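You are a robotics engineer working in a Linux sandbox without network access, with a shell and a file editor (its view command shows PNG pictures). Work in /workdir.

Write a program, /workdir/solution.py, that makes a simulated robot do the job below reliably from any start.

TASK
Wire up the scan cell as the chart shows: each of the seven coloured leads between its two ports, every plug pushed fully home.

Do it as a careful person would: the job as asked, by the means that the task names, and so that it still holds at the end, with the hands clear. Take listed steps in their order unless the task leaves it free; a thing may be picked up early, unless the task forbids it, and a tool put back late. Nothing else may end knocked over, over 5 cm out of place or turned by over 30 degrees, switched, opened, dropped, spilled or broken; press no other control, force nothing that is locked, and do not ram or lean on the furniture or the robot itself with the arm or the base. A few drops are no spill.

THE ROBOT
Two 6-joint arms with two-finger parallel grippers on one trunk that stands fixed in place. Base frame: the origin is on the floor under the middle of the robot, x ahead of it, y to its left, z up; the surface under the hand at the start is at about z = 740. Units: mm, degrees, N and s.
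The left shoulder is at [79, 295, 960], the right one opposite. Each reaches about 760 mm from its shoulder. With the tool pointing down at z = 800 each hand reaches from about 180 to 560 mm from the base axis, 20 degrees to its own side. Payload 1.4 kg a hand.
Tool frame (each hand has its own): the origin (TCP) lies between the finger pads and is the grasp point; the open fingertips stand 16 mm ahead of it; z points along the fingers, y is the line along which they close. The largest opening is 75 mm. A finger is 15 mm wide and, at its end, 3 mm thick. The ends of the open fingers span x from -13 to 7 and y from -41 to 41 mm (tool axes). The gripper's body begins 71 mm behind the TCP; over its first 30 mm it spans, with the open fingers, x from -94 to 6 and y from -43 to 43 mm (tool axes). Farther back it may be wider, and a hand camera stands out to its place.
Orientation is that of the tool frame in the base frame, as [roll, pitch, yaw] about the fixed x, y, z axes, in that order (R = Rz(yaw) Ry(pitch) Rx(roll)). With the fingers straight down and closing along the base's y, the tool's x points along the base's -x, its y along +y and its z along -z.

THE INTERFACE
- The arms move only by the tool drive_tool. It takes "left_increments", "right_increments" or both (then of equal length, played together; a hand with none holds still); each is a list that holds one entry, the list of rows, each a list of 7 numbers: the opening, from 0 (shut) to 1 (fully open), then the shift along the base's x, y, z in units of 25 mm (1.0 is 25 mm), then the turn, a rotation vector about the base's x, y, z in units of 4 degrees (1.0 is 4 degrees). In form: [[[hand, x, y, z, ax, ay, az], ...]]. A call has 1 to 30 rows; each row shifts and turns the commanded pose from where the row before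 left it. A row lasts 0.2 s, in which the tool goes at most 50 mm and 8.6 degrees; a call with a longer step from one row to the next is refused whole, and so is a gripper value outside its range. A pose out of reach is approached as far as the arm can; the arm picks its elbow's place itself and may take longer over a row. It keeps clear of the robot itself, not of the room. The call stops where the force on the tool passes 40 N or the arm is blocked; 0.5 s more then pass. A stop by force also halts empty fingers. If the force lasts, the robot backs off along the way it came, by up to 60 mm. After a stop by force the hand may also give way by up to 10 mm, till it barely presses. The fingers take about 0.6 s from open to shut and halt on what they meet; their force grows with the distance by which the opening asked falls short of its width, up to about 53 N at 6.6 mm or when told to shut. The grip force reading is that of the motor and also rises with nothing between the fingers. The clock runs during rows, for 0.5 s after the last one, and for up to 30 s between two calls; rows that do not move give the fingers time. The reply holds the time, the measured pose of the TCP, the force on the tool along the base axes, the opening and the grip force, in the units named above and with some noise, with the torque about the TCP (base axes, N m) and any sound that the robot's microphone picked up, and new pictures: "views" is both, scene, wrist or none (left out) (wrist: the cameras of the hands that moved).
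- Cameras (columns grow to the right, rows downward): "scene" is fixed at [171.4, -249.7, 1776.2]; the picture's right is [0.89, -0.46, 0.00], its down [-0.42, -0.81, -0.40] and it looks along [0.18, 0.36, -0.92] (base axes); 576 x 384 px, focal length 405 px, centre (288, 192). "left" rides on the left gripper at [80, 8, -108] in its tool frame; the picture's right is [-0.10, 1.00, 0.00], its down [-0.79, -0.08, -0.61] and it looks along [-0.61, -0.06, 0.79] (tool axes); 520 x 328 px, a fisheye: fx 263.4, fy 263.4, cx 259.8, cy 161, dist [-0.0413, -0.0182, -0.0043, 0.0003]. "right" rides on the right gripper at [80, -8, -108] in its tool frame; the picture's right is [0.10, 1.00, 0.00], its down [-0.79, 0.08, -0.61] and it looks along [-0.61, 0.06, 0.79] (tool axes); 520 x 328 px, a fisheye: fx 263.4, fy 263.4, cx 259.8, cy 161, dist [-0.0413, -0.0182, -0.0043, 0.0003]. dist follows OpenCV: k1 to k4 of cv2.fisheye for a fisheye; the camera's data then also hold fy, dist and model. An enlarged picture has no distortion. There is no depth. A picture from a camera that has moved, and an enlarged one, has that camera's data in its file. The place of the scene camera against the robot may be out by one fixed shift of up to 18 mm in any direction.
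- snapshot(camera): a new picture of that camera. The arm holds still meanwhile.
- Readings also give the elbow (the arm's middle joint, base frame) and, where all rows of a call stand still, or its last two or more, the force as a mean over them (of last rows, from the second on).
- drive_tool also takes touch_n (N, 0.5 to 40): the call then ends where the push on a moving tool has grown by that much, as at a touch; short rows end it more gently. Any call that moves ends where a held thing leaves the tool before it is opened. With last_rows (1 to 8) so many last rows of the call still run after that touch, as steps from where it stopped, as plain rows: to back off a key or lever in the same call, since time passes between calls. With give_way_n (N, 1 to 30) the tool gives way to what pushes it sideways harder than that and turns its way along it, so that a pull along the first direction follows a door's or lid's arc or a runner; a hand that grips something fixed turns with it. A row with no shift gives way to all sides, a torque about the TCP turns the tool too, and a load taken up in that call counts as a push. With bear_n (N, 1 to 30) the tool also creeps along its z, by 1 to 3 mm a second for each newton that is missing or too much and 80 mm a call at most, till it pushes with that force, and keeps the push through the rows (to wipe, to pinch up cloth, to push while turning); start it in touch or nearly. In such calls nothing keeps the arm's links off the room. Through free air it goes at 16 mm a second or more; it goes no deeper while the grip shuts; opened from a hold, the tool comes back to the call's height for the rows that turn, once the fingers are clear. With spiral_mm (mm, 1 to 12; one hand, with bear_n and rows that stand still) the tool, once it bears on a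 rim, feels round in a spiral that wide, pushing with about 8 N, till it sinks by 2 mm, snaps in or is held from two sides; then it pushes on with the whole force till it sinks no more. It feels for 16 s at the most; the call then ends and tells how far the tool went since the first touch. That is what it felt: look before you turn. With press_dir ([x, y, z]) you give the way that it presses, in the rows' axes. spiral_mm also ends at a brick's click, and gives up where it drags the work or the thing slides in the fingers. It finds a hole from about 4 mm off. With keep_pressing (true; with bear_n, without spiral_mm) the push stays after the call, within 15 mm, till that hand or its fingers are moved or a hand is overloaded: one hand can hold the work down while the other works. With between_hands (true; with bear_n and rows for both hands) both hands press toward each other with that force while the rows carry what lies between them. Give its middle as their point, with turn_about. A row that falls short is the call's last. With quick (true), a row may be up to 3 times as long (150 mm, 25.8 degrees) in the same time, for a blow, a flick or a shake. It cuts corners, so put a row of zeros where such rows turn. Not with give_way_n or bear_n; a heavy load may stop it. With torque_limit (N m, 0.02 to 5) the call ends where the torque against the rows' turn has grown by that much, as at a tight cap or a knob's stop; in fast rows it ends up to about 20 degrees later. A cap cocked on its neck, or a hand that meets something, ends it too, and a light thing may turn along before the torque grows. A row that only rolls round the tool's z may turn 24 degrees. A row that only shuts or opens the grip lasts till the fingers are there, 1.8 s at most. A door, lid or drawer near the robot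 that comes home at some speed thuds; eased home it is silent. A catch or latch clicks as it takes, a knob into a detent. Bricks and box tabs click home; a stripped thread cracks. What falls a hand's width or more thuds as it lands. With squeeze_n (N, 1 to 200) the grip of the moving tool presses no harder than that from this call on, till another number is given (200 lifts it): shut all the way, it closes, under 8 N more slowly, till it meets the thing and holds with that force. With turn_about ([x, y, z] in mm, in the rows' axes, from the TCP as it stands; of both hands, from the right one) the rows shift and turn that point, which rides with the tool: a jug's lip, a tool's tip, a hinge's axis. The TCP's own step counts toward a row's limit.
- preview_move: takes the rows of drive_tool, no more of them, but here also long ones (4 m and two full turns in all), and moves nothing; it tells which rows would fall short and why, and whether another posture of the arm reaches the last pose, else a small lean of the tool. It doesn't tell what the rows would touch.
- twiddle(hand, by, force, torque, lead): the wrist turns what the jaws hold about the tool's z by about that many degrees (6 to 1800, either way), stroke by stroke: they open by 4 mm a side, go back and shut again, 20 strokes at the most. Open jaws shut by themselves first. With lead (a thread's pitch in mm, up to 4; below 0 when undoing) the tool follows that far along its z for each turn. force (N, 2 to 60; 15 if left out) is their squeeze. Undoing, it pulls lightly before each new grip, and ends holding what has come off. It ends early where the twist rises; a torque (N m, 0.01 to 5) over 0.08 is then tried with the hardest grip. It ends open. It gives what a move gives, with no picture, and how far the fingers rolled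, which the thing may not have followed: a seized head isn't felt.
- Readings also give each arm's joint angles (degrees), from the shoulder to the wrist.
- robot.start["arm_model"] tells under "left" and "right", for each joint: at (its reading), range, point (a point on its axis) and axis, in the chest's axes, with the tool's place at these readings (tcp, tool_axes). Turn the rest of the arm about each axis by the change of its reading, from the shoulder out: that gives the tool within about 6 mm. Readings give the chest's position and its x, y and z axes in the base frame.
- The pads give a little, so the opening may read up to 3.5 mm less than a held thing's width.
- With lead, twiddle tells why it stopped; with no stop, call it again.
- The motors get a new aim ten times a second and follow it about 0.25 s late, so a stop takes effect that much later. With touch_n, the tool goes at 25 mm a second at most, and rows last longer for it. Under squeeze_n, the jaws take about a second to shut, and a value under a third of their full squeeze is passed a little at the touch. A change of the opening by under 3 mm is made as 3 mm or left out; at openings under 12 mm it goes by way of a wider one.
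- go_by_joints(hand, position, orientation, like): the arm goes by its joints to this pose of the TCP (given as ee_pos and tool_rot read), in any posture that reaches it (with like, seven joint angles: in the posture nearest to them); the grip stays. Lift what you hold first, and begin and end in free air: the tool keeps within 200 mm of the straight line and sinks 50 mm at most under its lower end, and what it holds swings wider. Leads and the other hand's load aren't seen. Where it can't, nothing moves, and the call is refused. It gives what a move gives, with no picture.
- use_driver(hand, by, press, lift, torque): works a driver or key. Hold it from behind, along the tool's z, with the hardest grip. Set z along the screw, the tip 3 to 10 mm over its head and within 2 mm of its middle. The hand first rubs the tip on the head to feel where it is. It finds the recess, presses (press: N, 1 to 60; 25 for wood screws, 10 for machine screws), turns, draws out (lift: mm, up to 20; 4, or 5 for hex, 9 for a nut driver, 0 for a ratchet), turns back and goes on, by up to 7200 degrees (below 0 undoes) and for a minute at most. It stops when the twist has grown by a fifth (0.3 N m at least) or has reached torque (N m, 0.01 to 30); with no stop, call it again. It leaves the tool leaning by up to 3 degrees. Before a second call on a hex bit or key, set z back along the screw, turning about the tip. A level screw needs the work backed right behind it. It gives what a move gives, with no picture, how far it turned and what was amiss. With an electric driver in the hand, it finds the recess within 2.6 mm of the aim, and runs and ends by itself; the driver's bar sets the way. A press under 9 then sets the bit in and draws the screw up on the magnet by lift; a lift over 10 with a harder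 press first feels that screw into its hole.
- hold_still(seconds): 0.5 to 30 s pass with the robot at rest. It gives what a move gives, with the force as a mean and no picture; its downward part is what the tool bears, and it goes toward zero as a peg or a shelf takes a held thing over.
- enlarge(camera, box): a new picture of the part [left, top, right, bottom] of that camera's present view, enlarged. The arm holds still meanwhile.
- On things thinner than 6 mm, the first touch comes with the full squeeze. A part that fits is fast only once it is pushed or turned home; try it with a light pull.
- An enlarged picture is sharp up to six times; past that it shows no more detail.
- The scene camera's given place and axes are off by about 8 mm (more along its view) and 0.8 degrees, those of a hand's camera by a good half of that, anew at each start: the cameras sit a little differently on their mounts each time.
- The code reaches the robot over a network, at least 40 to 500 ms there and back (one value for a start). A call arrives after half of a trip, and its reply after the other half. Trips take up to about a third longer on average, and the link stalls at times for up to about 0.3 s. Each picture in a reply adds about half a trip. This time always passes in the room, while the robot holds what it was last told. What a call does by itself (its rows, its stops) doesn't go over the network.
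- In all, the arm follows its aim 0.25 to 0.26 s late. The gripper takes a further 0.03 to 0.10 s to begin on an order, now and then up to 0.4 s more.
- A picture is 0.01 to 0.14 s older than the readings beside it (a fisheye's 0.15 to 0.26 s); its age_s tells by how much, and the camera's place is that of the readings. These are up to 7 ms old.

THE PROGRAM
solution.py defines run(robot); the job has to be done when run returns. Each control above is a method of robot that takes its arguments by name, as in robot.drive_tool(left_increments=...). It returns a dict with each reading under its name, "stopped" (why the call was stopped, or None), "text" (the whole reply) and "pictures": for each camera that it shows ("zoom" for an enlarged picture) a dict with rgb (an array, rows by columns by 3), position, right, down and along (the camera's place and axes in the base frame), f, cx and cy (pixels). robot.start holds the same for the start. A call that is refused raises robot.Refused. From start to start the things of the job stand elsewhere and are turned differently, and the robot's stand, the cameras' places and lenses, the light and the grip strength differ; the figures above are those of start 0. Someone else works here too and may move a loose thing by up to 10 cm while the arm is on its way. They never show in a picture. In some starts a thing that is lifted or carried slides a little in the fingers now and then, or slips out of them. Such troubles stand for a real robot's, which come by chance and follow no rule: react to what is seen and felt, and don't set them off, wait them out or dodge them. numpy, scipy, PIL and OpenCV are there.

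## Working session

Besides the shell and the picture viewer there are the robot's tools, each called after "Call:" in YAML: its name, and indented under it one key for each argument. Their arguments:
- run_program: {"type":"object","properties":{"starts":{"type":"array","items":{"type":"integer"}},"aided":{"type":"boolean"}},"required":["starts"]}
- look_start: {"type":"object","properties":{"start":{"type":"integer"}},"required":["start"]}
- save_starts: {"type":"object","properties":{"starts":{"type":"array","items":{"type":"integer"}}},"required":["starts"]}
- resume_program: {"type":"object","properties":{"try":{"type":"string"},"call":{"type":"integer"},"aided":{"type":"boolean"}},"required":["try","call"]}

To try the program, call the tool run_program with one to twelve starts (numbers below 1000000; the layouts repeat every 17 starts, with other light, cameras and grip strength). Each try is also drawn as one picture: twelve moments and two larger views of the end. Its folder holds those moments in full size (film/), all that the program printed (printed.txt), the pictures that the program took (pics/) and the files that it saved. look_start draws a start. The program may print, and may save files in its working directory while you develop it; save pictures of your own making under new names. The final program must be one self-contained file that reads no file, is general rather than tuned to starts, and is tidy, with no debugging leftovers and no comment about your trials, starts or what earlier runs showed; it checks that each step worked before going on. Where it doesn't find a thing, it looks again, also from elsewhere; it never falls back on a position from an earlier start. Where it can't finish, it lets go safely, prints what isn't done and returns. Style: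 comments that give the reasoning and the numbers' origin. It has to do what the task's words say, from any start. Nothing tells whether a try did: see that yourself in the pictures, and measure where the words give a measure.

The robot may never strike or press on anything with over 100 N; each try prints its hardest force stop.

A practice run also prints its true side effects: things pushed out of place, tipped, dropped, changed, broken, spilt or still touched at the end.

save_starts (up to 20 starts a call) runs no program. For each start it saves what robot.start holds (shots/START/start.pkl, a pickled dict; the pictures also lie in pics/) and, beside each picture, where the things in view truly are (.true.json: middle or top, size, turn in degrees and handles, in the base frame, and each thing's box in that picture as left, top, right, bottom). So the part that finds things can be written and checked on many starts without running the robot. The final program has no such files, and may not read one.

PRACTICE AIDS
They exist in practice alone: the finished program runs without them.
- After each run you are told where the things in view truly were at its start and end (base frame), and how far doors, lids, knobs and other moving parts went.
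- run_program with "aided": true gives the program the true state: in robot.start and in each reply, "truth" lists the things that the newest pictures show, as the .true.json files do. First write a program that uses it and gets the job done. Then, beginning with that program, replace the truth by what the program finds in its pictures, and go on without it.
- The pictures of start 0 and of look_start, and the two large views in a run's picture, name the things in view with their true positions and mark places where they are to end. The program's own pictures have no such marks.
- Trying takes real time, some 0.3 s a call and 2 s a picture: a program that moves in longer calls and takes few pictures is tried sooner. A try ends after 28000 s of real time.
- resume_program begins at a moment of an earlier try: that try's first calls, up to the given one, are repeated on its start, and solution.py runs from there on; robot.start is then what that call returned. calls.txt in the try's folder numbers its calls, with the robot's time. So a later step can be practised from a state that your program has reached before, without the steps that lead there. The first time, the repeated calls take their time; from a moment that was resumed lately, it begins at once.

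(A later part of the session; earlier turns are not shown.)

View /workdir/tmp/a.png

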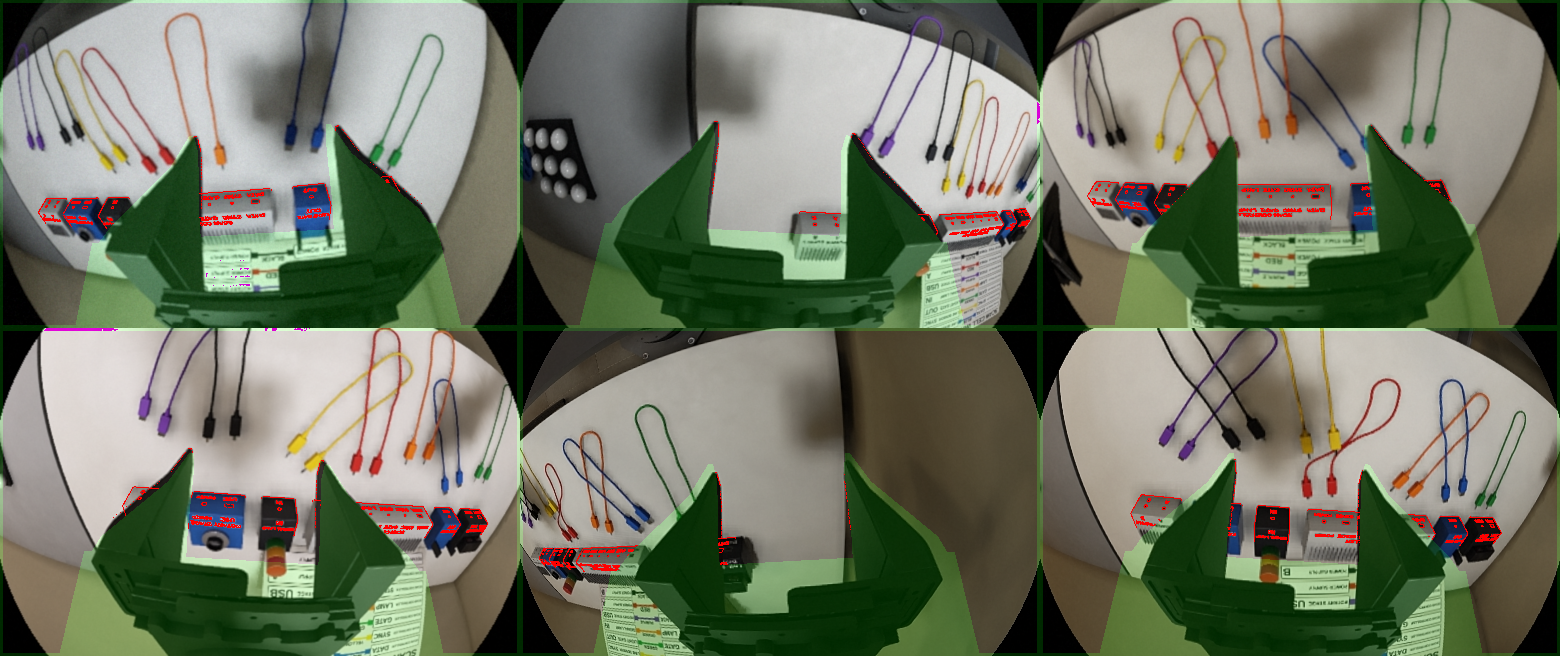

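```bash
cd /workdir && ls && cat build.sh && cat src/10_head.py src/20_shapes.py
```

```text
__pycache__
build.sh
dev
pics
runs
shots
solution.py
src
start0
tmp
#!/bin/bash
cd /workdir
if [ $# -gt 0 ]; then cat src/*.py dev/tail.py "$@" > solution.py; else cat src/*.py > solution.py; fi
cat src/*.py > dev/sol.py
python3 -m py_compile solution.py; date
"""Wire up the scan cell: seven coloured leads, fourteen plugs.

The arms' readings are degrees off, while a port leaves about 1.5 mm of play.
So everything is measured with the hand cameras, by fitting the known shapes
of the devices, the plugs and the fingers to the edges in a picture.

Places are given in the cell frame: origin on the table under the middle of
the controller's front, x into the devices, y to the left, z up. A plug's
frame lies in the middle of its body, with x toward its nose. Poses are 4 x 4
matrices; units are mm, degrees and N.
"""
from functools import lru_cache
from typing import NamedTuple

import cv2
import numpy as np
from scipy import fft
from scipy.spatial.transform import Rotation


# ---------------------------------------------------------------- the parts
# Sizes were measured by fitting these shapes to close-ups from many sides.

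class Device(NamedTuple):
    y: float             # middle of its front, along the row
    width: float
    pitch: float         # between its ports
    name_height: float   # of the letters on its top
    light: bool          # grey with black print, not dark with white print
    ports: tuple         # from left to right, as labelled


DEVICES = {
    "LINE SENSOR": Device(310, 94.5, 42, 8.64, False, ("DATA", "SYNC")),
    "LIGHT GATE": Device(195, 59.3, 0, 6.21, False, ("OUT",)),
    "SCAN CONTROLLER": Device(0, 254.8, 40, 8.02, True,
                              ("DATA", "SYNC", "GATE", "LAMP", "STAGE", "POWER")),
    "SIGNAL LAMP": Device(-190, 59.3, 0, 5.38, False, ("IN",)),
    "ROTARY STAGE": Device(-295, 94.5, 42, 7.58, False, ("USB", "POWER")),
    "POWER SUPPLY": Device(-415, 94.5, 42, 7.31, True, ("A", "B")),
}
DEVICE_HEIGHT, DEVICE_DEPTH, DEVICE_ROUNDING = 55.7, 74, 2.2
PORT_HEIGHT = 31.5
PORT_Y = {(name, label): d.y + d.pitch * ((len(d.ports) - 1) / 2 - i)
          for name, d in DEVICES.items() for i, label in enumerate(d.ports)}


class Connector(NamedTuple):
    nose: float          # length of the plug's metal part
    rim: tuple           # outer width and height of the port's bright rim
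    keyed: bool          # flat, so that it fits in one attitude only


RJ45 = Connector(13, (14.7, 10.8), True)
USB = Connector(9, (14.9, 7.4), True)
JACK = Connector(14, (6.1, 6.1), False)
BARREL = Connector(10, (8.15, 8.15), False)


class Lead(NamedTuple):
    rgb: tuple           # its colour in plain light
    connector: Connector
    ports: tuple


# The rows of the chart "SCAN CELL WIRING".
LEADS = {
    "blue": Lead((25, 70, 170), RJ45, (("SCAN CONTROLLER", "DATA"), ("LINE SENSOR", "DATA"))),
    "yellow": Lead((220, 190, 20), JACK, (("SCAN CONTROLLER", "SYNC"), ("LINE SENSOR", "SYNC"))),
    "green": Lead((20, 110, 35), JACK, (("SCAN CONTROLLER", "GATE"), ("LIGHT GATE", "OUT"))),
    "orange": Lead((230, 105, 20), JACK, (("SCAN CONTROLLER", "LAMP"), ("SIGNAL LAMP", "IN"))),
    "purple": Lead((105, 45, 170), USB, (("SCAN CONTROLLER", "STAGE"), ("ROTARY STAGE", "USB"))),
    "red": Lead((190, 25, 25), BARREL, (("SCAN CONTROLLER", "POWER"), ("POWER SUPPLY", "A"))),
    "black": Lead((30, 30, 30), BARREL, (("ROTARY STAGE", "POWER"), ("POWER SUPPLY", "B"))),
}
PORT_COLOUR = {port: colour for colour, lead in LEADS.items() for port in lead.ports}

BODY = np.array([15, 8, 6.5])   # half the length, width and height of any plug's body
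BOOT = 11                       # length of the cone between body and cable
FULL_OPENING = 75
TIP = np.array([5.5, 0, 16])    # tool frame: the fingertips' corner nearest the camera


# ----------------------------------------------------------------- geometry

inv = np.linalg.inv
norm = np.linalg.norm


def pose(rotation, place):
    result = np.eye(4)
    result[:3, :3], result[:3, 3] = rotation, place
    return result


def shift(x=0.0, y=0.0, z=0.0):
    return pose(np.eye(3), (x, y, z))


def turn(x=0.0, y=0.0, z=0.0):
    """The turn by a rotation vector."""
    return pose(cv2.Rodrigues(np.radians(np.array([x, y, z], float)))[0], (0, 0, 0))


def twist(six):
    """The pose with this shift (first three) and rotation vector (last three)."""
    return shift(*six[:3]) @ turn(*six[3:])


def untwist(T):
    return np.r_[T[:3, 3], Rotation.from_matrix(T[:3, :3]).as_rotvec(degrees=True)]


def hinge(point, axis, angle):
    return shift(*point) @ turn(*(axis * angle)) @ shift(*-point)


def apply(T, points):
    return np.asarray(points, float) @ T[:3, :3].T + T[:3, 3]


def unit(v):
    return v / np.maximum(norm(v, axis=-1, keepdims=True), 1e-9)


def heading(T):
    return np.degrees(np.arctan2(T[1, 0], T[0, 0]))


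def hand_pose(tip, yaw, lean):
    """The tool with its fingertips at tip, pointing down and, by lean, ahead."""
    return shift(*tip) @ turn(z=yaw) @ turn(y=180 - lean) @ shift(*-TIP)


def home_pose(port):
    """Where a plug is when its body meets the device's front."""
    return shift(-BODY[0], PORT_Y[port], PORT_HEIGHT)


# ------------------------------------------------------------------- shapes
# A shape is a table of edge points, one in a row: place (3), direction of
# the edge (3), way to its brighter side (3; zero where unknown), weight (1).

def edges(points, along, bright, weight=1.0):
    ones = np.ones((len(points), 3))
    return np.c_[points, along * ones, bright * ones, weight * ones[:, 0]]


def arc(cx, cy, rx, ry, start, end):
    a = np.radians(np.linspace(start, end, 24))
    return list(zip(cx + rx * np.cos(a), cy + ry * np.sin(a)))


def stem(x):
    return [(x, -9), (x, 109)]


# The labels' bold sans-serif capitals, 100 high: advance and pen strokes.
GLYPHS = {
    " ": (40, []),
    "A": (105, [[(12, -6), (52.5, 106), (93, -6)], [(30, 33), (75, 33)]]),
    "B": (105, [stem(20), [(20, 92), *arc(58, 72, 24, 20, 90, -90), (20, 52),
                           *arc(60, 30, 28, 22, 90, -90), (20, 8)]]),
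    "C": (105, [arc(56, 50, 39.5, 43.3, 35, 325)]),
    "D": (105, [stem(20), [(20, 92), *arc(48, 50, 40.5, 42, 90, -90), (20, 8)]]),
    "E": (97, [stem(20), [(20, 92), (80, 92)], [(20, 50.6), (76, 50.6)], [(20, 8), (83, 8)]]),
    "G": (113, [[*arc(57, 50, 40.5, 43.3, 38, 305), (94, 20), (94, 44.6), (69, 44.6)]]),
    "H": (105, [stem(20), stem(85), [(20, 51.5), (85, 51.5)]]),
    "I": (40, [stem(20)]),
    "L": (89, [stem(20), [(20, 8), (76, 8)]]),
    "M": (121, [stem(19.5), stem(101.5), [(24, 106), (60.5, -4), (97, 106)]]),
    "N": (105, [stem(19.5), stem(85.5), [(20, 104), (85, -4)]]),
    "O": (113, [arc(56.5, 50, 40, 43.3, 0, 360)]),
    "P": (97, [stem(20), [(20, 92), *arc(55, 67.6, 26.5, 24.4, 90, -90), (20, 43.2)]]),
    "R": (105, [stem(20), [(20, 92), *arc(60, 69, 26.5, 23, 90, -90), (20, 46)],
                [(62, 44), (94, -6)]]),
    "S": (97, [[*arc(48.5, 72, 30, 21.5, 15, 255), *arc(48, 28.5, 33, 22, 75, -165)]]),
    "T": (89, [stem(44.4), [(10, 92), (79, 92)]]),
    "U": (105, [[(19, 109), *arc(52.3, 37, 33.3, 30.4, 180, 360), (85.6, 109)]]),
    "W": (137, [[(9, 106), (38.5, -4), (68.6, 104), (99, -4), (128, 106)]]),
    "Y": (97, [[(10, 106), (48.5, 44), (87, 106)], [(48.5, 44), (48.5, -9)]]),
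}
KERNING = {"AT": -11, "TA": -11, "LY": -13, "RY": -5, "L ": -3, "Y ": -3}


def typeset(text):
    """The text in ink, 100 px high in a margin of 20, with its foot in row 20."""
    x, strokes = 0, []
    for i, letter in enumerate(text):
        advance, lines = GLYPHS[letter]
        strokes += [np.round((np.array(line) + (x + 20, 20)) * 8).astype(np.int32)
                    for line in lines]
        x += advance + KERNING.get(text[i:i + 2], 0)
    ink = np.zeros((141, x + 41), np.uint8)
    cv2.polylines(ink, strokes, False, 255, 1, shift=3)
    ink = cv2.dilate(ink, cv2.getStructuringElement(cv2.MORPH_ELLIPSE, (21, 17)))
    ink[:20] = ink[121:] = 0
    return ink


def print_edges(text, middle, up, height, contrast):
    """The outline of a printed text; contrast is 1 for light ink, -1 for dark."""
    ink = typeset(text)
    axes = np.array([(0, -1, 0), up], float)
    parts = []
    for contour in cv2.findContours(ink, cv2.RETR_LIST, cv2.CHAIN_APPROX_NONE)[0]:
        c = contour[:, 0] - (np.array(ink.shape[::-1]) - 1) / 2
        ahead, behind = unit(np.roll(c, -6, 0) - c), unit(c - np.roll(c, 6, 0))
        keep = (np.sum(ahead * behind, 1) > 0.9) & (np.arange(len(c)) % 20 == 10)   # no corners
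        along = unit(ahead + behind)[keep]
        parts.append(edges(middle + c[keep] @ axes * height / 100, along @ axes,
                           contrast * (along[:, ::-1] * (1, -1)) @ axes))
    return np.vstack(parts)


def box_outline(half, rounding, eye, spacing):
    """The silhouette of a rounded box about the origin, as seen from eye."""
    core = np.asarray(half) - rounding
    parts = []
    for axis, along in enumerate(np.eye(3)):
        for signs in ((-1, -1), (-1, 1), (1, -1), (1, 1)):
            out = np.insert(signs, axis, 0)
            if np.sum((eye - out * core) * out > 0) == 1:   # one of its two faces shows
                count = int(2 * core[axis] / spacing)
                points = out * core + np.linspace(-1, 1, count)[:, None] * along * core
                normal = unit(np.cross(along, points - eye))
                normal *= np.sign(normal @ out)[:, None]
                parts.append(edges(points + rounding * normal, along, normal))
    return np.vstack(parts)


@lru_cache(None)
def device_markings(name):
    """A device's port rims and labels: those on its front, and those on its top."""
    device = DEVICES[name]
    contrast = -1 if device.light else 1
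    off_centre = 0.23   # all print lies this much to the left
    front = []
    top = [print_edges(name, (22.5, device.y + off_centre, DEVICE_HEIGHT), (1, 0, 0),
                       device.name_height, contrast)]
    for label in device.ports:
        y = PORT_Y[name, label]
        height = {"POWER": 5.97, "STAGE": 6.82}.get(label, 8.05)   # long words are set smaller
        front.append(print_edges(label, (0, y + off_centre, 14.8), (0, 0, 1), height, contrast))
        top.append(print_edges(label, (9, y + off_centre, DEVICE_HEIGHT), (1, 0, 0),
                               height, contrast))
        connector = LEADS[PORT_COLOUR[name, label]].connector
        if connector.keyed:
            out = np.repeat([(0, 1, 0), (0, 0, 1), (0, -1, 0), (0, 0, -1)], 6, 0)
            ring = out + out[:, [0, 2, 1]] * np.tile(np.linspace(-0.7, 0.7, 6), 4)[:, None]
        else:
            ring = out = np.c_[np.zeros(24), arc(0, 0, 1, 1, 0, 345)]
        # On grey the 0.95 mm rim does not show, but the darker hole in it does.
        half = np.r_[0, connector.rim] / 2 - 0.95 * device.light
        front.append(edges((0, y, PORT_HEIGHT) + ring * half, np.cross(out, (1, 0, 0)),
                           -contrast * out))
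    return np.vstack(front), np.vstack(top)


def row_shape(eye):
    """The six devices as seen from eye."""
    parts = []
    for name, device in DEVICES.items():
        half = np.array([DEVICE_DEPTH, device.width, DEVICE_HEIGHT]) / 2
        middle = np.array([half[0], device.y, half[2]])
        box = box_outline(half, DEVICE_ROUNDING, eye - middle, 1.5)
        box[:, :3] += middle
        if device.light:
            box[:, 6:9] = 0   # may be lighter or darker than the table
        # Farther back, flanges, fins and fittings break the outline.
        parts.append(box[(box[:, 0] < 4) | ((box[:, 0] < 40) & (box[:, 2] > half[2]))])
        front, top = device_markings(name)
        parts.append(front)
        if eye[2] - DEVICE_HEIGHT > 0.25 * abs(eye[0]):   # at a flatter view the top smears
            parts.append(top)
    return np.vstack(parts)


def plug_shape(eye):
    """A plug's body and boot as seen from eye. The nose mirrors its surroundings,
    so it has no edges to rely on."""
    body = box_outline(BODY, 1.8, eye, 0.8)
    ray = unit(body[:, :3] - eye)
    nearest = body[:, :3] - ray * (np.sum(body[:, 1:3] * ray[:, 1:], 1)
                                   / np.sum(ray[:, 1:] ** 2, 1))[:, None]
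    parts = [body[(norm(nearest[:, 1:], axis=1) > 5) | (nearest[:, 0] > 3 - BODY[0])]]
    across = unit(np.cross((1, 0, 0), eye))
    part = np.linspace(0.1, 0.9, 10)[:, None]
    for out in (across, -across):
        points = (BODY[0] + part * BOOT) * np.array([-1, 0, 0]) + out * (4.7 - 1.7 * part)
        ray = unit(points - eye)
        cuts = np.sort([(s * (BODY + 0.5) - points) / (ray + 1e-9) for s in (-1, 1)], 0)
        beside_body = cuts[0].max(1) > cuts[1].min(1)
        parts.append(edges(points[beside_body], unit(points[1] - points[0]), out))
    return np.vstack(parts)


# A finger's outline as its camera sees it, from the front edge of the pad round
# the tip to the outer ridge: tool frame, with y counted outward from the pad.
FINGER = np.array([(-26, 0, -11), (-16.5, 0, 2), (-5.5, 0, 15.5), (5.5, 0, 16),
                   (5.5, 2.4, 16), (5.2, 6.7, -11), (8.4, 23.5, -52.7)])


def open_fingers_shape(_eye):
    parts = []
    for side in (1, -1):
        line = (FINGER + (0, FULL_OPENING / 2, 0)) * (1, side, 1)
        outward = [(-1, 0, 1), (-1, 0, 1), (0, 0, 1), (0, 0, 1), (0, side, 0), (0, side, 0)]
        for a, b, out in zip(line, line[1:], outward):
            parts.append(edges(np.linspace(a, b, 22)[3:-3], unit(b - a), np.array(out)))
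    return np.vstack(parts)


def hand_hulls(opening):
    """Convex point sets, in the tool frame, that cover the hand in its own camera."""
    root = np.array([(15, 20, -67), (12, 0, -67), (-66, 0, -67), (-10, 34, -67), (8, 0, -11)])
    hulls = [(piece + (0, opening / 2, 0)) * (1, side, 1) for side in (1, -1)
             for piece in (np.vstack([FINGER[:6], root[4:]]), np.vstack([FINGER[[0, 5, 6]], root]))]
    hulls.append(np.array([(x, y, z) for x in (-94, 15) for y in range(-60, 61, 20)
                           for z in (-66, -130)]))
    return hulls
```

```bash
cd /workdir && cat src/30_view.py src/40_arm.py
```

```text
# ----------------------------------------------------------------- pictures

class Fit(NamedTuple):
    offset: np.ndarray   # the twist that the search was set up in
    spread: np.ndarray   # its covariance
    match: float         # share of the shape's visible edge points that the picture has
    seen: int            # number of visible edge points


def sample(image, pixels):
    """The image at an array of pixels with two leading axes."""
    return cv2.remap(image, pixels.astype(np.float32), None, cv2.INTER_LINEAR,
                     borderMode=cv2.BORDER_REPLICATE)


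class View:
    """A picture from a hand camera. Its attribute camera is the camera's pose."""

    def __init__(self, picture, camera, mount, opening):
        self.rgb = np.ascontiguousarray(picture["rgb"])
        self.camera = camera
        self.focal = np.array([picture["f"], picture.get("fy", picture["f"])])
        self.centre = np.array([picture["cx"], picture["cy"]]) - 0.5
        self.fisheye = picture["dist"] if picture.get("model") == "fisheye" else None
        # The square root evens out the grain between light and shade.
        self.tone = np.sqrt(self.rgb.astype(np.float32) + 4) / 4
        self.free = np.pad(np.ones(np.subtract(self.rgb.shape[:2], 6), np.uint8), 3)
        for hull in hand_hulls(opening):
            self.hide(apply(inv(mount), hull))

    def project(self, points):
        """Pixels of points in the camera's frame."""
        if self.fisheye is None:
            return points[..., :2] / np.maximum(points[..., 2:], 1) * self.focal + self.centre
        angle = np.arctan2(norm(points[..., :2], axis=-1, keepdims=True), points[..., 2:])
        radius = angle * np.polyval([*self.fisheye[::-1], 1], np.minimum(angle, 1.3) ** 2)
        return unit(points[..., :2]) * radius * self.focal + self.centre

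    def hide(self, points):
        """Leave the convex hull of these points (camera's frame) out of all fits."""
        hull = cv2.convexHull(np.round(self.project(points)).astype(np.int32))
        cv2.fillConvexPoly(self.free, hull, 0)

    def channel(self, weights):
        return cv2.GaussianBlur(self.tone @ np.float32(weights), (0, 0), 0.8)

    def plug_channel(self, colour):
        """An image in which plugs of this colour are darker than what is round them."""
        if colour == "black":
            return self.channel((0, 0.5, 0.5))   # the blue stage is light in this, too
        tint = np.sqrt(LEADS[colour].rgb)
        return self.channel(unit(tint.mean() - tint))   # blind to grey, and so to shadows

    def draw(self, shape, T):
        """The visible edge points of a shape at the pose T in the camera's frame: their
        rows, pixels, normals toward the bright side, and whether that side is known."""
        table = shape(inv(T)[:3, 3])
        points = apply(T, table[:, :3])
        pixels = self.project(points)
        keep = (sample(self.free, pixels[None])[0] > 0) & (points[:, 2] > 20)
        table, points, pixels = table[keep], points[keep], pixels[keep]
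        along, bright = (self.project(points + 0.1 * table[:, i:i + 3] @ T[:3, :3].T) - pixels
                         for i in (3, 6))
        normals = unit(along)[:, ::-1] * (-1, 1)
        normals[np.sum(normals * bright, 1) < 0] *= -1
        return table, pixels, normals, table[:, 6:9].any(1)

    def search(self, image, shape, guesses, reach, coarse):
        """Slide each guessed pose over the picture by up to reach pixels, in steps of
        coarse, to where the edge directions agree most. Gives the poses, best first."""
        small = cv2.resize(image, None, fx=1 / coarse, fy=1 / coarse,
                           interpolation=cv2.INTER_AREA)
        dy, dx = np.gradient(cv2.GaussianBlur(small, (0, 0), 0.7))
        slope = np.hypot(dx, dy) + 1e-6
        way, strength = (dx + 1j * dy) / slope, slope / (slope + 0.04)
        steps = int(reach / coarse)
        size = [fft.next_fast_len(max(n, steps) + steps + 1) for n in small.shape]
        # Squaring a direction makes it the same as its opposite.
        spectra = fft.fft2([strength * way, strength * way ** 2], size)
        found = []
        for T in guesses:
            table, pixels, normals, signed = self.draw(shape, T)
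            if len(table) < 20:
                continue
            u, v = np.round((pixels + 0.5) / coarse - 0.5).astype(int).T
            normal = normals @ (1, 1j)
            marks = np.zeros_like(spectra)
            np.add.at(marks, (1 - signed, v, u), np.where(signed, normal, normal ** 2))
            score = fft.ifft2(np.sum(spectra * fft.fft2(marks).conj(), 0)).real
            score = np.roll(score, (steps, steps), (0, 1))[:2 * steps + 1, :2 * steps + 1]
            best = np.unravel_index(score.argmax(), score.shape)
            depth = apply(T, table[:, :3])[:, 2].mean()
            slide = (np.array(best[::-1]) - steps) * coarse / self.focal * depth
            found.append((score[best] / len(table), shift(*slide) @ T))
        return [T for _, T in sorted(found, key=lambda item: -item[0])]

    def refine(self, image, shape, place, prior, offset, reaches):
        """Pull a shape onto the nearest edges, which are sought within each of reaches
        (pixels) in turn. place(offset) is its pose in the camera's frame, and prior the
        covariance of offset about zero."""
        firmness = inv(prior)
        for reach in reaches:
            table, pixels, normals, signed = self.draw(shape, place(offset))
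            if len(table) < 20:
                return Fit(offset, prior, 0.0, 0)
            gap, trust = nearest_edges(image, pixels, normals, signed, reach)
            moved = [self.project(apply(place(offset + step), table[:, :3]))
                     for step in 0.01 * np.eye(6)]
            slope = np.sum((moved - pixels) * normals, 2).T / 0.01
            step = np.zeros(6)
            for _ in range(5):
                # Far edges belong to something else. Neighbours share their errors, so
                # each counts as uncertain by the whole reach.
                miss = gap - slope @ step
                weight = trust * table[:, 9] / (1 + (miss / (0.4 * reach)) ** 2) ** 2 / reach ** 2
                spread = inv(slope.T * weight @ slope + firmness)
                step = spread @ (slope.T * weight @ gap - firmness @ offset)
            offset = offset + step
        match = np.mean(trust * (np.abs(gap - slope @ step) < 0.7 * reach))
        return Fit(offset, spread, match, len(table))


def nearest_edges(image, pixels, normals, signed, reach):
    """For each pixel, the way along its normal to the likeliest edge, and from 0 to 1
    how clear that edge is (the grain makes slopes of up to about 0.025)."""
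    ways = np.arange(-np.ceil(reach) - 1.5, np.ceil(reach) + 2)
    lines = pixels[:, None] + normals[:, None] * ways[:, None]
    aside = 1.5 * (normals[:, ::-1] * (1, -1))[:, None]
    slope = np.diff(sum(sample(image, lines + k * aside) for k in (-1, 0, 1)) / 3)
    slope = np.where(signed[:, None], slope, np.abs(slope))
    before, here, after = slope[:, :-2], slope[:, 1:-1], slope[:, 2:]
    ways = ways[1:-2] + 0.5
    peak = np.maximum(here, 0) * (here >= before) * (here > after)
    best = np.argmax(peak / (peak + 0.05) * np.exp(-0.5 * (ways / reach) ** 2), 1)
    before, here, after, peak = (a[np.arange(len(best)), best] for a in (before, here, after, peak))
    between = 0.5 * (before - after) / np.minimum(before - 2 * here + after, -1e-9)
    return ways[best] + np.clip(between, -0.5, 0.5), peak ** 2 / (peak ** 2 + 0.025 ** 2)


def fit_plug(view, colour, guess, doubt, reach=0, turns=((0, 0, 0),)):
    """The pose of a plug near guess, and how well it matches. doubt holds the standard
    deviations of its shift and turn; it is sought up to reach mm away, in these turns."""
    image = view.plug_channel(colour)
    seen = inv(view.camera) @ guess
    scale = view.focal[0] / norm(seen[:3, 3])   # pixels to the mm
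    starts = [seen @ turn(*t) for t in turns]
    if reach:
        starts = view.search(image, plug_shape, starts, reach * scale, int(0.7 * scale + 1))[:3]
    reaches = np.maximum(1.5, scale * np.array([2, 1.5, 1, 0.7, 0.5, 0.4]))
    fits = [view.refine(image, plug_shape, lambda x: seen @ twist(x), np.diag(np.square(doubt)),
                        untwist(inv(seen) @ start), reaches) for start in starts]
    if not fits:
        return guess, 0.0
    best = max(fits, key=lambda fit: fit.match - 0.003 * np.sum((fit.offset / doubt) ** 2))
    return guess @ twist(best.offset), best.match


# --------------------------------------------------------------------- arms

class Arm:
    """One arm with its camera, and a Kalman filter for the errors of its readings."""

    JOINTS = [0, 1, 3, 4, 5, 6]   # the third of the seven readings is a dummy
    # Parts of the filter's state, and how far off each may be at first.
    STAND, ZERO, SAG, HAND, MOUNT, PLAY = (slice(i, i + 6) for i in range(0, 36, 6))
    DOUBT = np.array([30, 100, 3, 0.2, 0.2, 1.5,        # the cell against the robot
                      2, 2, 2, 2, 2, 2,                 # the joints' zeros
                      0.1, 1, 1, 1, 1, 0.5,             # their sag under the hand's weight
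                      2, 2, 2, 0.3, 0.3, 0.3,           # the fingers against the wrist
                      4, 4, 4, 0.5, 0.5, 0.5,           # the camera against the fingers
                      0.2, 0.15, 0.15, 0.3, 0.3, 0.3])  # the joints' play
    # The row is first sought straight ahead, at the far end of the arms' reach.
    BASE = shift(-560, 0, -740)

    def __init__(self, robot, side):
        self.robot, self.side = robot, side
        self.sign = 1 if side == "left" else -1
        self.model = {key: np.array(value, float)
                      for key, value in robot.start["arm_model"][side].items()}
        self.chest = pose(np.transpose(robot.start["chest axes"]), robot.start["chest position"])
        self.state, self.spread = np.zeros(36), np.diag(self.DOUBT ** 2)
        self.angles = np.array(robot.start[side + "_joint angles"])[self.JOINTS]
        self.note(robot.start)
        self.command, self.opening = self.read, self.width
        self.nominal_mount = inv(self.read) @ self.given_camera(robot.start["pictures"][side])

    @staticmethod
    def given_camera(picture):
        axes = np.c_[picture["right"], picture["down"], picture["along"]]
        return pose(Rotation.from_matrix(axes).as_matrix(), picture["position"])

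    def kinematics(self, angles):
        """The joints' points and axes and the tool's pose, in the base frame."""
        T, points, axes = self.chest, [], []
        for i, angle in zip(self.JOINTS, angles):
            point, axis = self.model["point"][i], self.model["axis"][i]
            points.append(apply(T, point))
            axes.append(T[:3, :3] @ axis)
            T = T @ hinge(point, axis, angle - self.model["at"][i])
        tool = T @ pose(self.model["tool_axes"].T, self.model["tcp"])
        return np.array(points), np.array(axes), tool

    def note(self, reply):
        """Take in a reply's readings."""
        def get(name):
            return np.array(reply[f"{self.side}_{name}"], float)

        self.read = pose(Rotation.from_euler("xyz", get("tool_rot"), degrees=True).as_matrix(),
                         get("ee_pos"))
        self.width, self.force = float(get("gripper_width")), get("contact_force")
        angles = get("joint angles")[self.JOINTS]
        # What was known of the joints' play fades as they move.
        moved = np.abs(angles - self.angles)
        kept = np.ones(36)
        kept[self.PLAY] = np.exp(-0.02 - (moved + moved.mean()) / 10)
        self.state = self.state * kept
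        self.spread = (self.spread * np.outer(kept, kept)
                       + np.diag((1 - kept ** 2) * self.DOUBT ** 2))
        self.angles = angles
        self.points, self.axes, _ = self.kinematics(angles)

    def tool(self, state=None):
        """Where the tool truly is."""
        state = self.state if state is None else state
        lever = np.cross(apply(self.read, (0, 0, -110)) - self.points, (0, 0, -1))
        load = np.sum(self.axes * lever, 1) / (300, 300, 300, 100, 100, 100)
        T = twist(state[self.STAND]) @ self.BASE
        errors = state[self.ZERO] + state[self.SAG] * load + state[self.PLAY]
        for point, axis, error in zip(self.points, self.axes, errors):
            T = T @ hinge(point, axis, error)
        return T @ self.read @ twist(state[self.HAND])

    def tip(self):
        return apply(self.tool(), TIP)

    def mount(self, state=None):
        return self.nominal_mount @ twist((self.state if state is None else state)[self.MOUNT])

    def camera(self, state=None):
        return self.tool(state) @ self.mount(state)

    # ---- looking

    def look(self, box=None):
        """A picture, whole or enlarged from box."""
        if box is None:
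            picture = self.robot.snapshot(camera=self.side)["pictures"][self.side]
        else:
            picture = self.robot.enlarge(camera=self.side, box=list(box))["pictures"]["zoom"]
        self.read = self.given_camera(picture) @ inv(self.nominal_mount)   # the arm creeps
        return View(picture, self.camera(), self.mount(), self.width)

    def learn(self, view, image, shape, camera, guesses, reach, least):
        """Correct the state by a fixed shape in a picture; camera(state) is the camera's
        pose in that shape's frame. Tells whether the shape matched by least or more."""
        expected = camera(self.state)
        slope = np.array([untwist(inv(expected) @ camera(self.state + step)) / 0.01
                          for step in 0.01 * np.eye(36)]).T
        prior = slope @ self.spread @ slope.T + np.diag([0.2, 0.2, 0.2, 0.05, 0.05, 0.05]) ** 2

        def place(offset):
            return inv(expected @ twist(offset))

        starts = [np.zeros(6)]
        if guesses:
            draws = np.random.default_rng(0).multivariate_normal(np.zeros(6), prior, guesses)
            found = view.search(image, shape, [place(x) for x in draws], reach, 2)
            starts += [untwist(inv(T @ expected)) for T in found[:2 + guesses // 30]]
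        fit = max((view.refine(image, shape, place, prior, start, (6, 5, 4, 3, 2, 2, 1.5))
                   for start in starts), key=lambda f: f.match)
        if fit.match < least or fit.seen < 80:
            return False
        gain = self.spread @ slope.T @ inv(prior)
        self.state = self.state + gain @ fit.offset
        self.spread = self.spread - gain @ (prior - fit.spread) @ gain.T
        self.spread = (self.spread + self.spread.T) / 2
        view.camera = self.camera()
        return True

    def sight_row(self, view, guesses=6, reach=30):
        """Take a bearing on the devices. In red, both blue and black ones are dark."""
        return self.learn(view, view.channel((1, 0, 0)), row_shape, self.camera,
                          guesses, reach, 0.35)

    def sight_fingers(self):
        """Find out how the camera sits, from the fully open fingers."""
        view = self.look((150, 100, 370, 220))
        view.free[3:-3, 3:-3] = 1
        return self.learn(view, view.channel((0.33, 0.33, 0.33)), open_fingers_shape,
                          self.mount, 20, 60, 0.5)

    # ---- moving

    def drive(self, rows, **options):
        """Send rows of shift and turn at the present opening."""
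        rows = [[float(self.opening / FULL_OPENING), *map(float, np.divide(row, [25] * 3 + [4] * 3))]
                for row in rows]
        for first in range(0, len(rows), 30):
            reply = self.robot.drive_tool(
                **{self.side + "_increments": [rows[first:first + 30]]}, **options)
            self.note(reply)
            if reply["stopped"]:
                break
        return reply

    def move(self, *goals, step=35, rest=1):
        """Take the tool through these poses, by up to step mm a row. Tells whether nothing
        stopped it."""
        correction = self.read @ inv(self.tool())
        rows = []
        for goal in goals:
            aim = correction @ goal
            way = np.r_[(aim - self.command)[:3, 3], untwist(aim @ inv(self.command))[3:]]
            count = int(max(norm(way[:3]) / step, norm(way[3:]) / 7)) + 1
            rows += [way / count] * count
            self.command = aim
        reply = self.drive(rows + [np.zeros(6)] * rest)
        if reply["stopped"] or norm((self.command - self.read)[:3, 3]) > 12:
            self.command = self.read
        return not reply["stopped"]

    def nudge(self, goal, gain=0.8, step=8, rest=1):
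        """Close in on a near pose from where the tool is, not from where it was sent:
        friction leaves it up to 3 mm off its command."""
        tool = self.tool()
        rotation = gain * untwist(goal @ inv(tool))[3:]
        aim = pose((turn(*rotation) @ tool)[:3, :3], (tool + gain * (goal - tool))[:3, 3])
        return self.move(aim @ inv(self.read) @ self.command, step=step, rest=rest)

    def grip(self, opening):
        self.opening = opening
        self.drive([np.zeros(6)] * 2)
```

```bash
cd /workdir && cat dev/tail.py dev/x1.py dev/mont.py; ls runs dev
```

```text
# ======== dev tail
import pickle as _pk, time as _time
_F=open('out.txt','w'); _LOG=[]; _N=[0]
def log(*a):
    with np.printoptions(precision=1,suppress=True,linewidth=200,floatmode='fixed'):
        _F.write('%d '%_N[0]+' '.join('%.2f'%x if isinstance(x,(float,np.floating)) else str(x) for x in a)+'\n'); _F.flush()
_LF=open('log.pkl','wb')
class _Rec:
    def __init__(s,r): s._r=r; s.start=r.start; s.Refused=r.Refused; _pk.dump(('start',{},r.start),_LF)
    def __getattr__(s,n):
        def f(**kw):
            r=getattr(s._r,n)(**kw); _N[0]+=1; _pk.dump((n,kw,r),_LF); _LF.flush()
            ex=[l for l in r['text'].split('\n') if not l.startswith(('left_','right_','left j','right j','chest','time_s','taken')) and 'times; it' not in l]
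            if ex or r['stopped']: log('   !',n,r['stopped'],ex)
            return r
        return f
_refine=View.refine
def _r(self,*a):
    f=_refine(self,*a); self.fits=getattr(self,'fits',[])+[f]; return f
View.refine=_r
_learn=Arm.learn
def _l(self,view,image,shape,*a):
    t0=self.tool(); m0=self.mount(); view.fits=[]; ok=_learn(self,view,image,shape,*a); f=max(view.fits,key=lambda f:f.match)
    if shape is row_shape: log('   row',self.side,ok,f.match,f.seen,'tip moved',self.tip()-apply(t0,TIP),untwist(self.tool()@inv(t0))[3:])
    else: log('   fingers',self.side,ok,f.match,f.seen,self.state[self.MOUNT])
    _pk.dump(('cal',_N[0],dict(side=self.side,camera=view.camera,mount=self.mount(),width=self.width,ok=ok,row=shape is row_shape,angles=self.angles,read=self.read,tool=self.tool(),state=self.state,spread=self.spread,fit=tuple(f))),_LF)
    return ok
Arm.learn=_l
_look=Arm.look
def _lk(self,box=None):
    v=_look(self,box); v.n=_N[0]
    _pk.dump(('look',_N[0],dict(side=self.side,camera=v.camera,mount=self.mount(),width=self.width)),_LF); return v
Arm.look=_lk
_fp=fit_plug
def fit_plug(view,colour,guess,doubt,*a,**k):
    T,m=_fp(view,colour,guess,doubt,*a,**k)
    _pk.dump(('plug',view.n,dict(colour=colour,guess=guess,doubt=doubt,a=a,k=k,T=T,match=m,camera=view.camera)),_LF)
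    if view.fisheye is None: log('   plug',colour,m,untwist(T),'vs guess',untwist(inv(guess)@T))
    return T,m
def run(robot):
    robot=_Rec(robot)
    a=Arm(robot,'left')
    a.move(hand_pose((-150,170,130),0,20),rest=3)
    a.sight_fingers()
    a.sight_row(a.look((60,20,460,240)),150,70)
    log(a.state[:6])
    a.sight_row(a.look((160,30,360,230)))
    a.opening=26
    G=shift(479.5-551,149-95.3,6.5)@turn(z=-1)
    GRIP=hand_pose((-5,0,-4.5),0,30)
    a.move(shift(-10,0,30)@G@GRIP)
    v=a.look((160,20,360,220)); a.sight_row(v)
    G,m=fit_plug(v,'orange',G,(10,10,1.5,1.5,1.5,10),15,[(0,0,z) for z in (-10,0,10)])
    G=pose(turn(z=heading(G))[:3,:3],G[:3,3])
    for h in (18,12,0,0):
        a.nudge(shift(0,0,h)@G@GRIP,1); log('tip',untwist(inv(G)@a.tool()@inv(GRIP)),a.force)
    v=a.look((160,20,360,220)); a.sight_row(v)
    G,m=fit_plug(v,'orange',G,(10,10,1.5,1.5,1.5,10))
    a.grip(0); log(a.width)
    held=inv(a.tool())@G
    home=home_pose(('SCAN CONTROLLER','LAMP'))
    a.move(shift(-10,0,45)@a.tool(),shift(-45,0,10)@home@inv(held),shift(-36,0,0)@home@inv(held))
    for d in ((-30,0,0),(-30,3,0),(-30,0,0),(-30,-3,0),(-30,0,0),(-30,0,3),(-30,0,0),(-34,0,0),(-26,0,0),(-22,0,0),(-19,0,0),(-17,0,0)):
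        a.nudge(shift(*d)@home@inv(held),1)
        log('go',d,untwist(inv(home)@a.tool()@held),a.force)
        v=a.look((160,30,360,230)); log('   creep',untwist(inv(home)@a.tool()@held)); a.sight_row(v)
        G,m=fit_plug(v,'orange',a.tool()@held,(2,1,2,1,3,1)); held=inv(a.tool())@G
        log('   now',untwist(inv(home)@G))
    for f in (8,15,25):
        r=a.drive([np.zeros(6)]*10,bear_n=f,press_dir=[1,0,0]); log('bear',f,r['time_s'],untwist(inv(home)@a.tool()@held),a.force)
        v=a.look((160,30,360,230)); a.sight_row(v)
        G,m=fit_plug(v,'orange',a.tool()@held,(2,1,2,1,3,1)); held=inv(a.tool())@G
        log('   now',untwist(inv(home)@G))
    a.grip(28); a.command=a.read
    a.move(shift(-15,0,35)@a.tool())
    v=a.look((160,20,360,220)); a.sight_row(v)
    G,m=fit_plug(v,'orange',G,(4,1,1,5,3,3),10); log('   now',untwist(inv(home)@G))
import sys,cv2,numpy as np
def mont(ims,cols,out,scale=1,labels=None):
    h=max(i.shape[0] for i in ims); w=max(i.shape[1] for i in ims)
    rows=(len(ims)+cols-1)//cols
    M=np.zeros((rows*h,cols*w,3),np.uint8)
    for k,i in enumerate(ims):
        if i.ndim==2: i=cv2.cvtColor(i,cv2.COLOR_GRAY2BGR)
        M[k//cols*h:k//cols*h+i.shape[0],k%cols*w:k%cols*w+i.shape[1]]=i
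        if labels: cv2.putText(M,str(labels[k]),(k%cols*w+3,k//cols*h+14),0,0.5,(255,0,255),1)
    if scale!=1: M=cv2.resize(M,None,fx=scale,fy=scale,interpolation=cv2.INTER_AREA if scale<1 else cv2.INTER_CUBIC)
    cv2.imwrite(out,M)
if __name__=='__main__':
    cols=int(sys.argv[1]); sc=float(sys.argv[2]); rot=int(sys.argv[3]); fs=sys.argv[4:]
    ims=[cv2.imread(f) for f in fs]
    if rot: ims=[i[::-1,::-1].copy() for i in ims]
    mont(ims,cols,'/workdir/tmp/a.png',sc,[f.split('/')[-1][:-4] for f in fs])
dev:
a1.py
a2.py
a3.py
a4.py
a5.py
a6.py
a7.py
a8.py
base.py
cal0.py
e1.py
e2.py
e3.py
e4.py
mont.py
sol.py
tail.py
v0.py
v1.py
v2.py
x1.py

runs:
002_start0
003_start0
003_start1
004_start0
005_start0
```

Call:
run_program:
  starts: [0]

```text
start 0: the program ran to its end; ended at 45 s after 46 calls; force stops 0; side effects: none; picture: runs/006_start0/film.png
truly, at the start (base frame, mm): blue lead middle [329.0, 308.0, 743.0]; blue plug middle [461.0, 301.0, 746.0], turned -102.0 degrees; blue plug middle [452.0, 260.0, 746.0], turned -102.0 degrees; yellow lead middle [336.0, -82.0, 743.0]; yellow plug middle [454.0, -31.0, 746.0], turned -69.0 degrees; yellow plug middle [469.0, -71.0, 746.0], turned -69.0 degrees; green lead middle [384.0, 469.0, 743.0]; green plug middle [514.0, 445.0, 746.0], turned -110.0 degrees; green plug middle [500.0, 406.0, 746.0], turned -110.0 degrees; orange lead middle [348.0, 130.0, 743.0]; orange plug middle [478.0, 149.0, 746.0], turned -91.0 degrees; orange plug middle [478.0, 107.0, 746.0], turned -91.0 degrees; purple lead middle [264.0, -240.0, 742.0]; purple plug middle [394.0, -247.0, 746.0], turned -102.0 degrees; purple plug middle [385.0, -288.0, 746.0], turned -102.0 degrees; red lead middle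 [353.0, -3.0, 743.0]
truly, at the end (base frame, mm): blue lead middle [329.0, 308.0, 743.0]; blue plug middle [461.0, 301.0, 746.0], turned -102.0 degrees; blue plug middle [452.0, 260.0, 746.0], turned -102.0 degrees; yellow lead middle [336.0, -82.0, 743.0]; yellow plug middle [454.0, -31.0, 746.0], turned -69.0 degrees; yellow plug middle [469.0, -71.0, 746.0], turned -69.0 degrees; green lead middle [384.0, 469.0, 743.0]; green plug middle [514.0, 445.0, 746.0], turned -110.0 degrees; green plug middle [500.0, 406.0, 746.0], turned -110.0 degrees; orange lead middle [403.0, 68.0, 748.0]; orange plug middle [539.0, 75.0, 771.0], turned -90.0 degrees; orange plug middle [511.0, 108.0, 746.0], turned -55.0 degrees; purple lead middle [264.0, -240.0, 742.0]; purple plug middle [394.0, -247.0, 746.0], turned -102.0 degrees; purple plug middle [385.0, -288.0, 746.0], turned -102.0 degrees; red lead middle [353.0, -3.0, 743.0]
```

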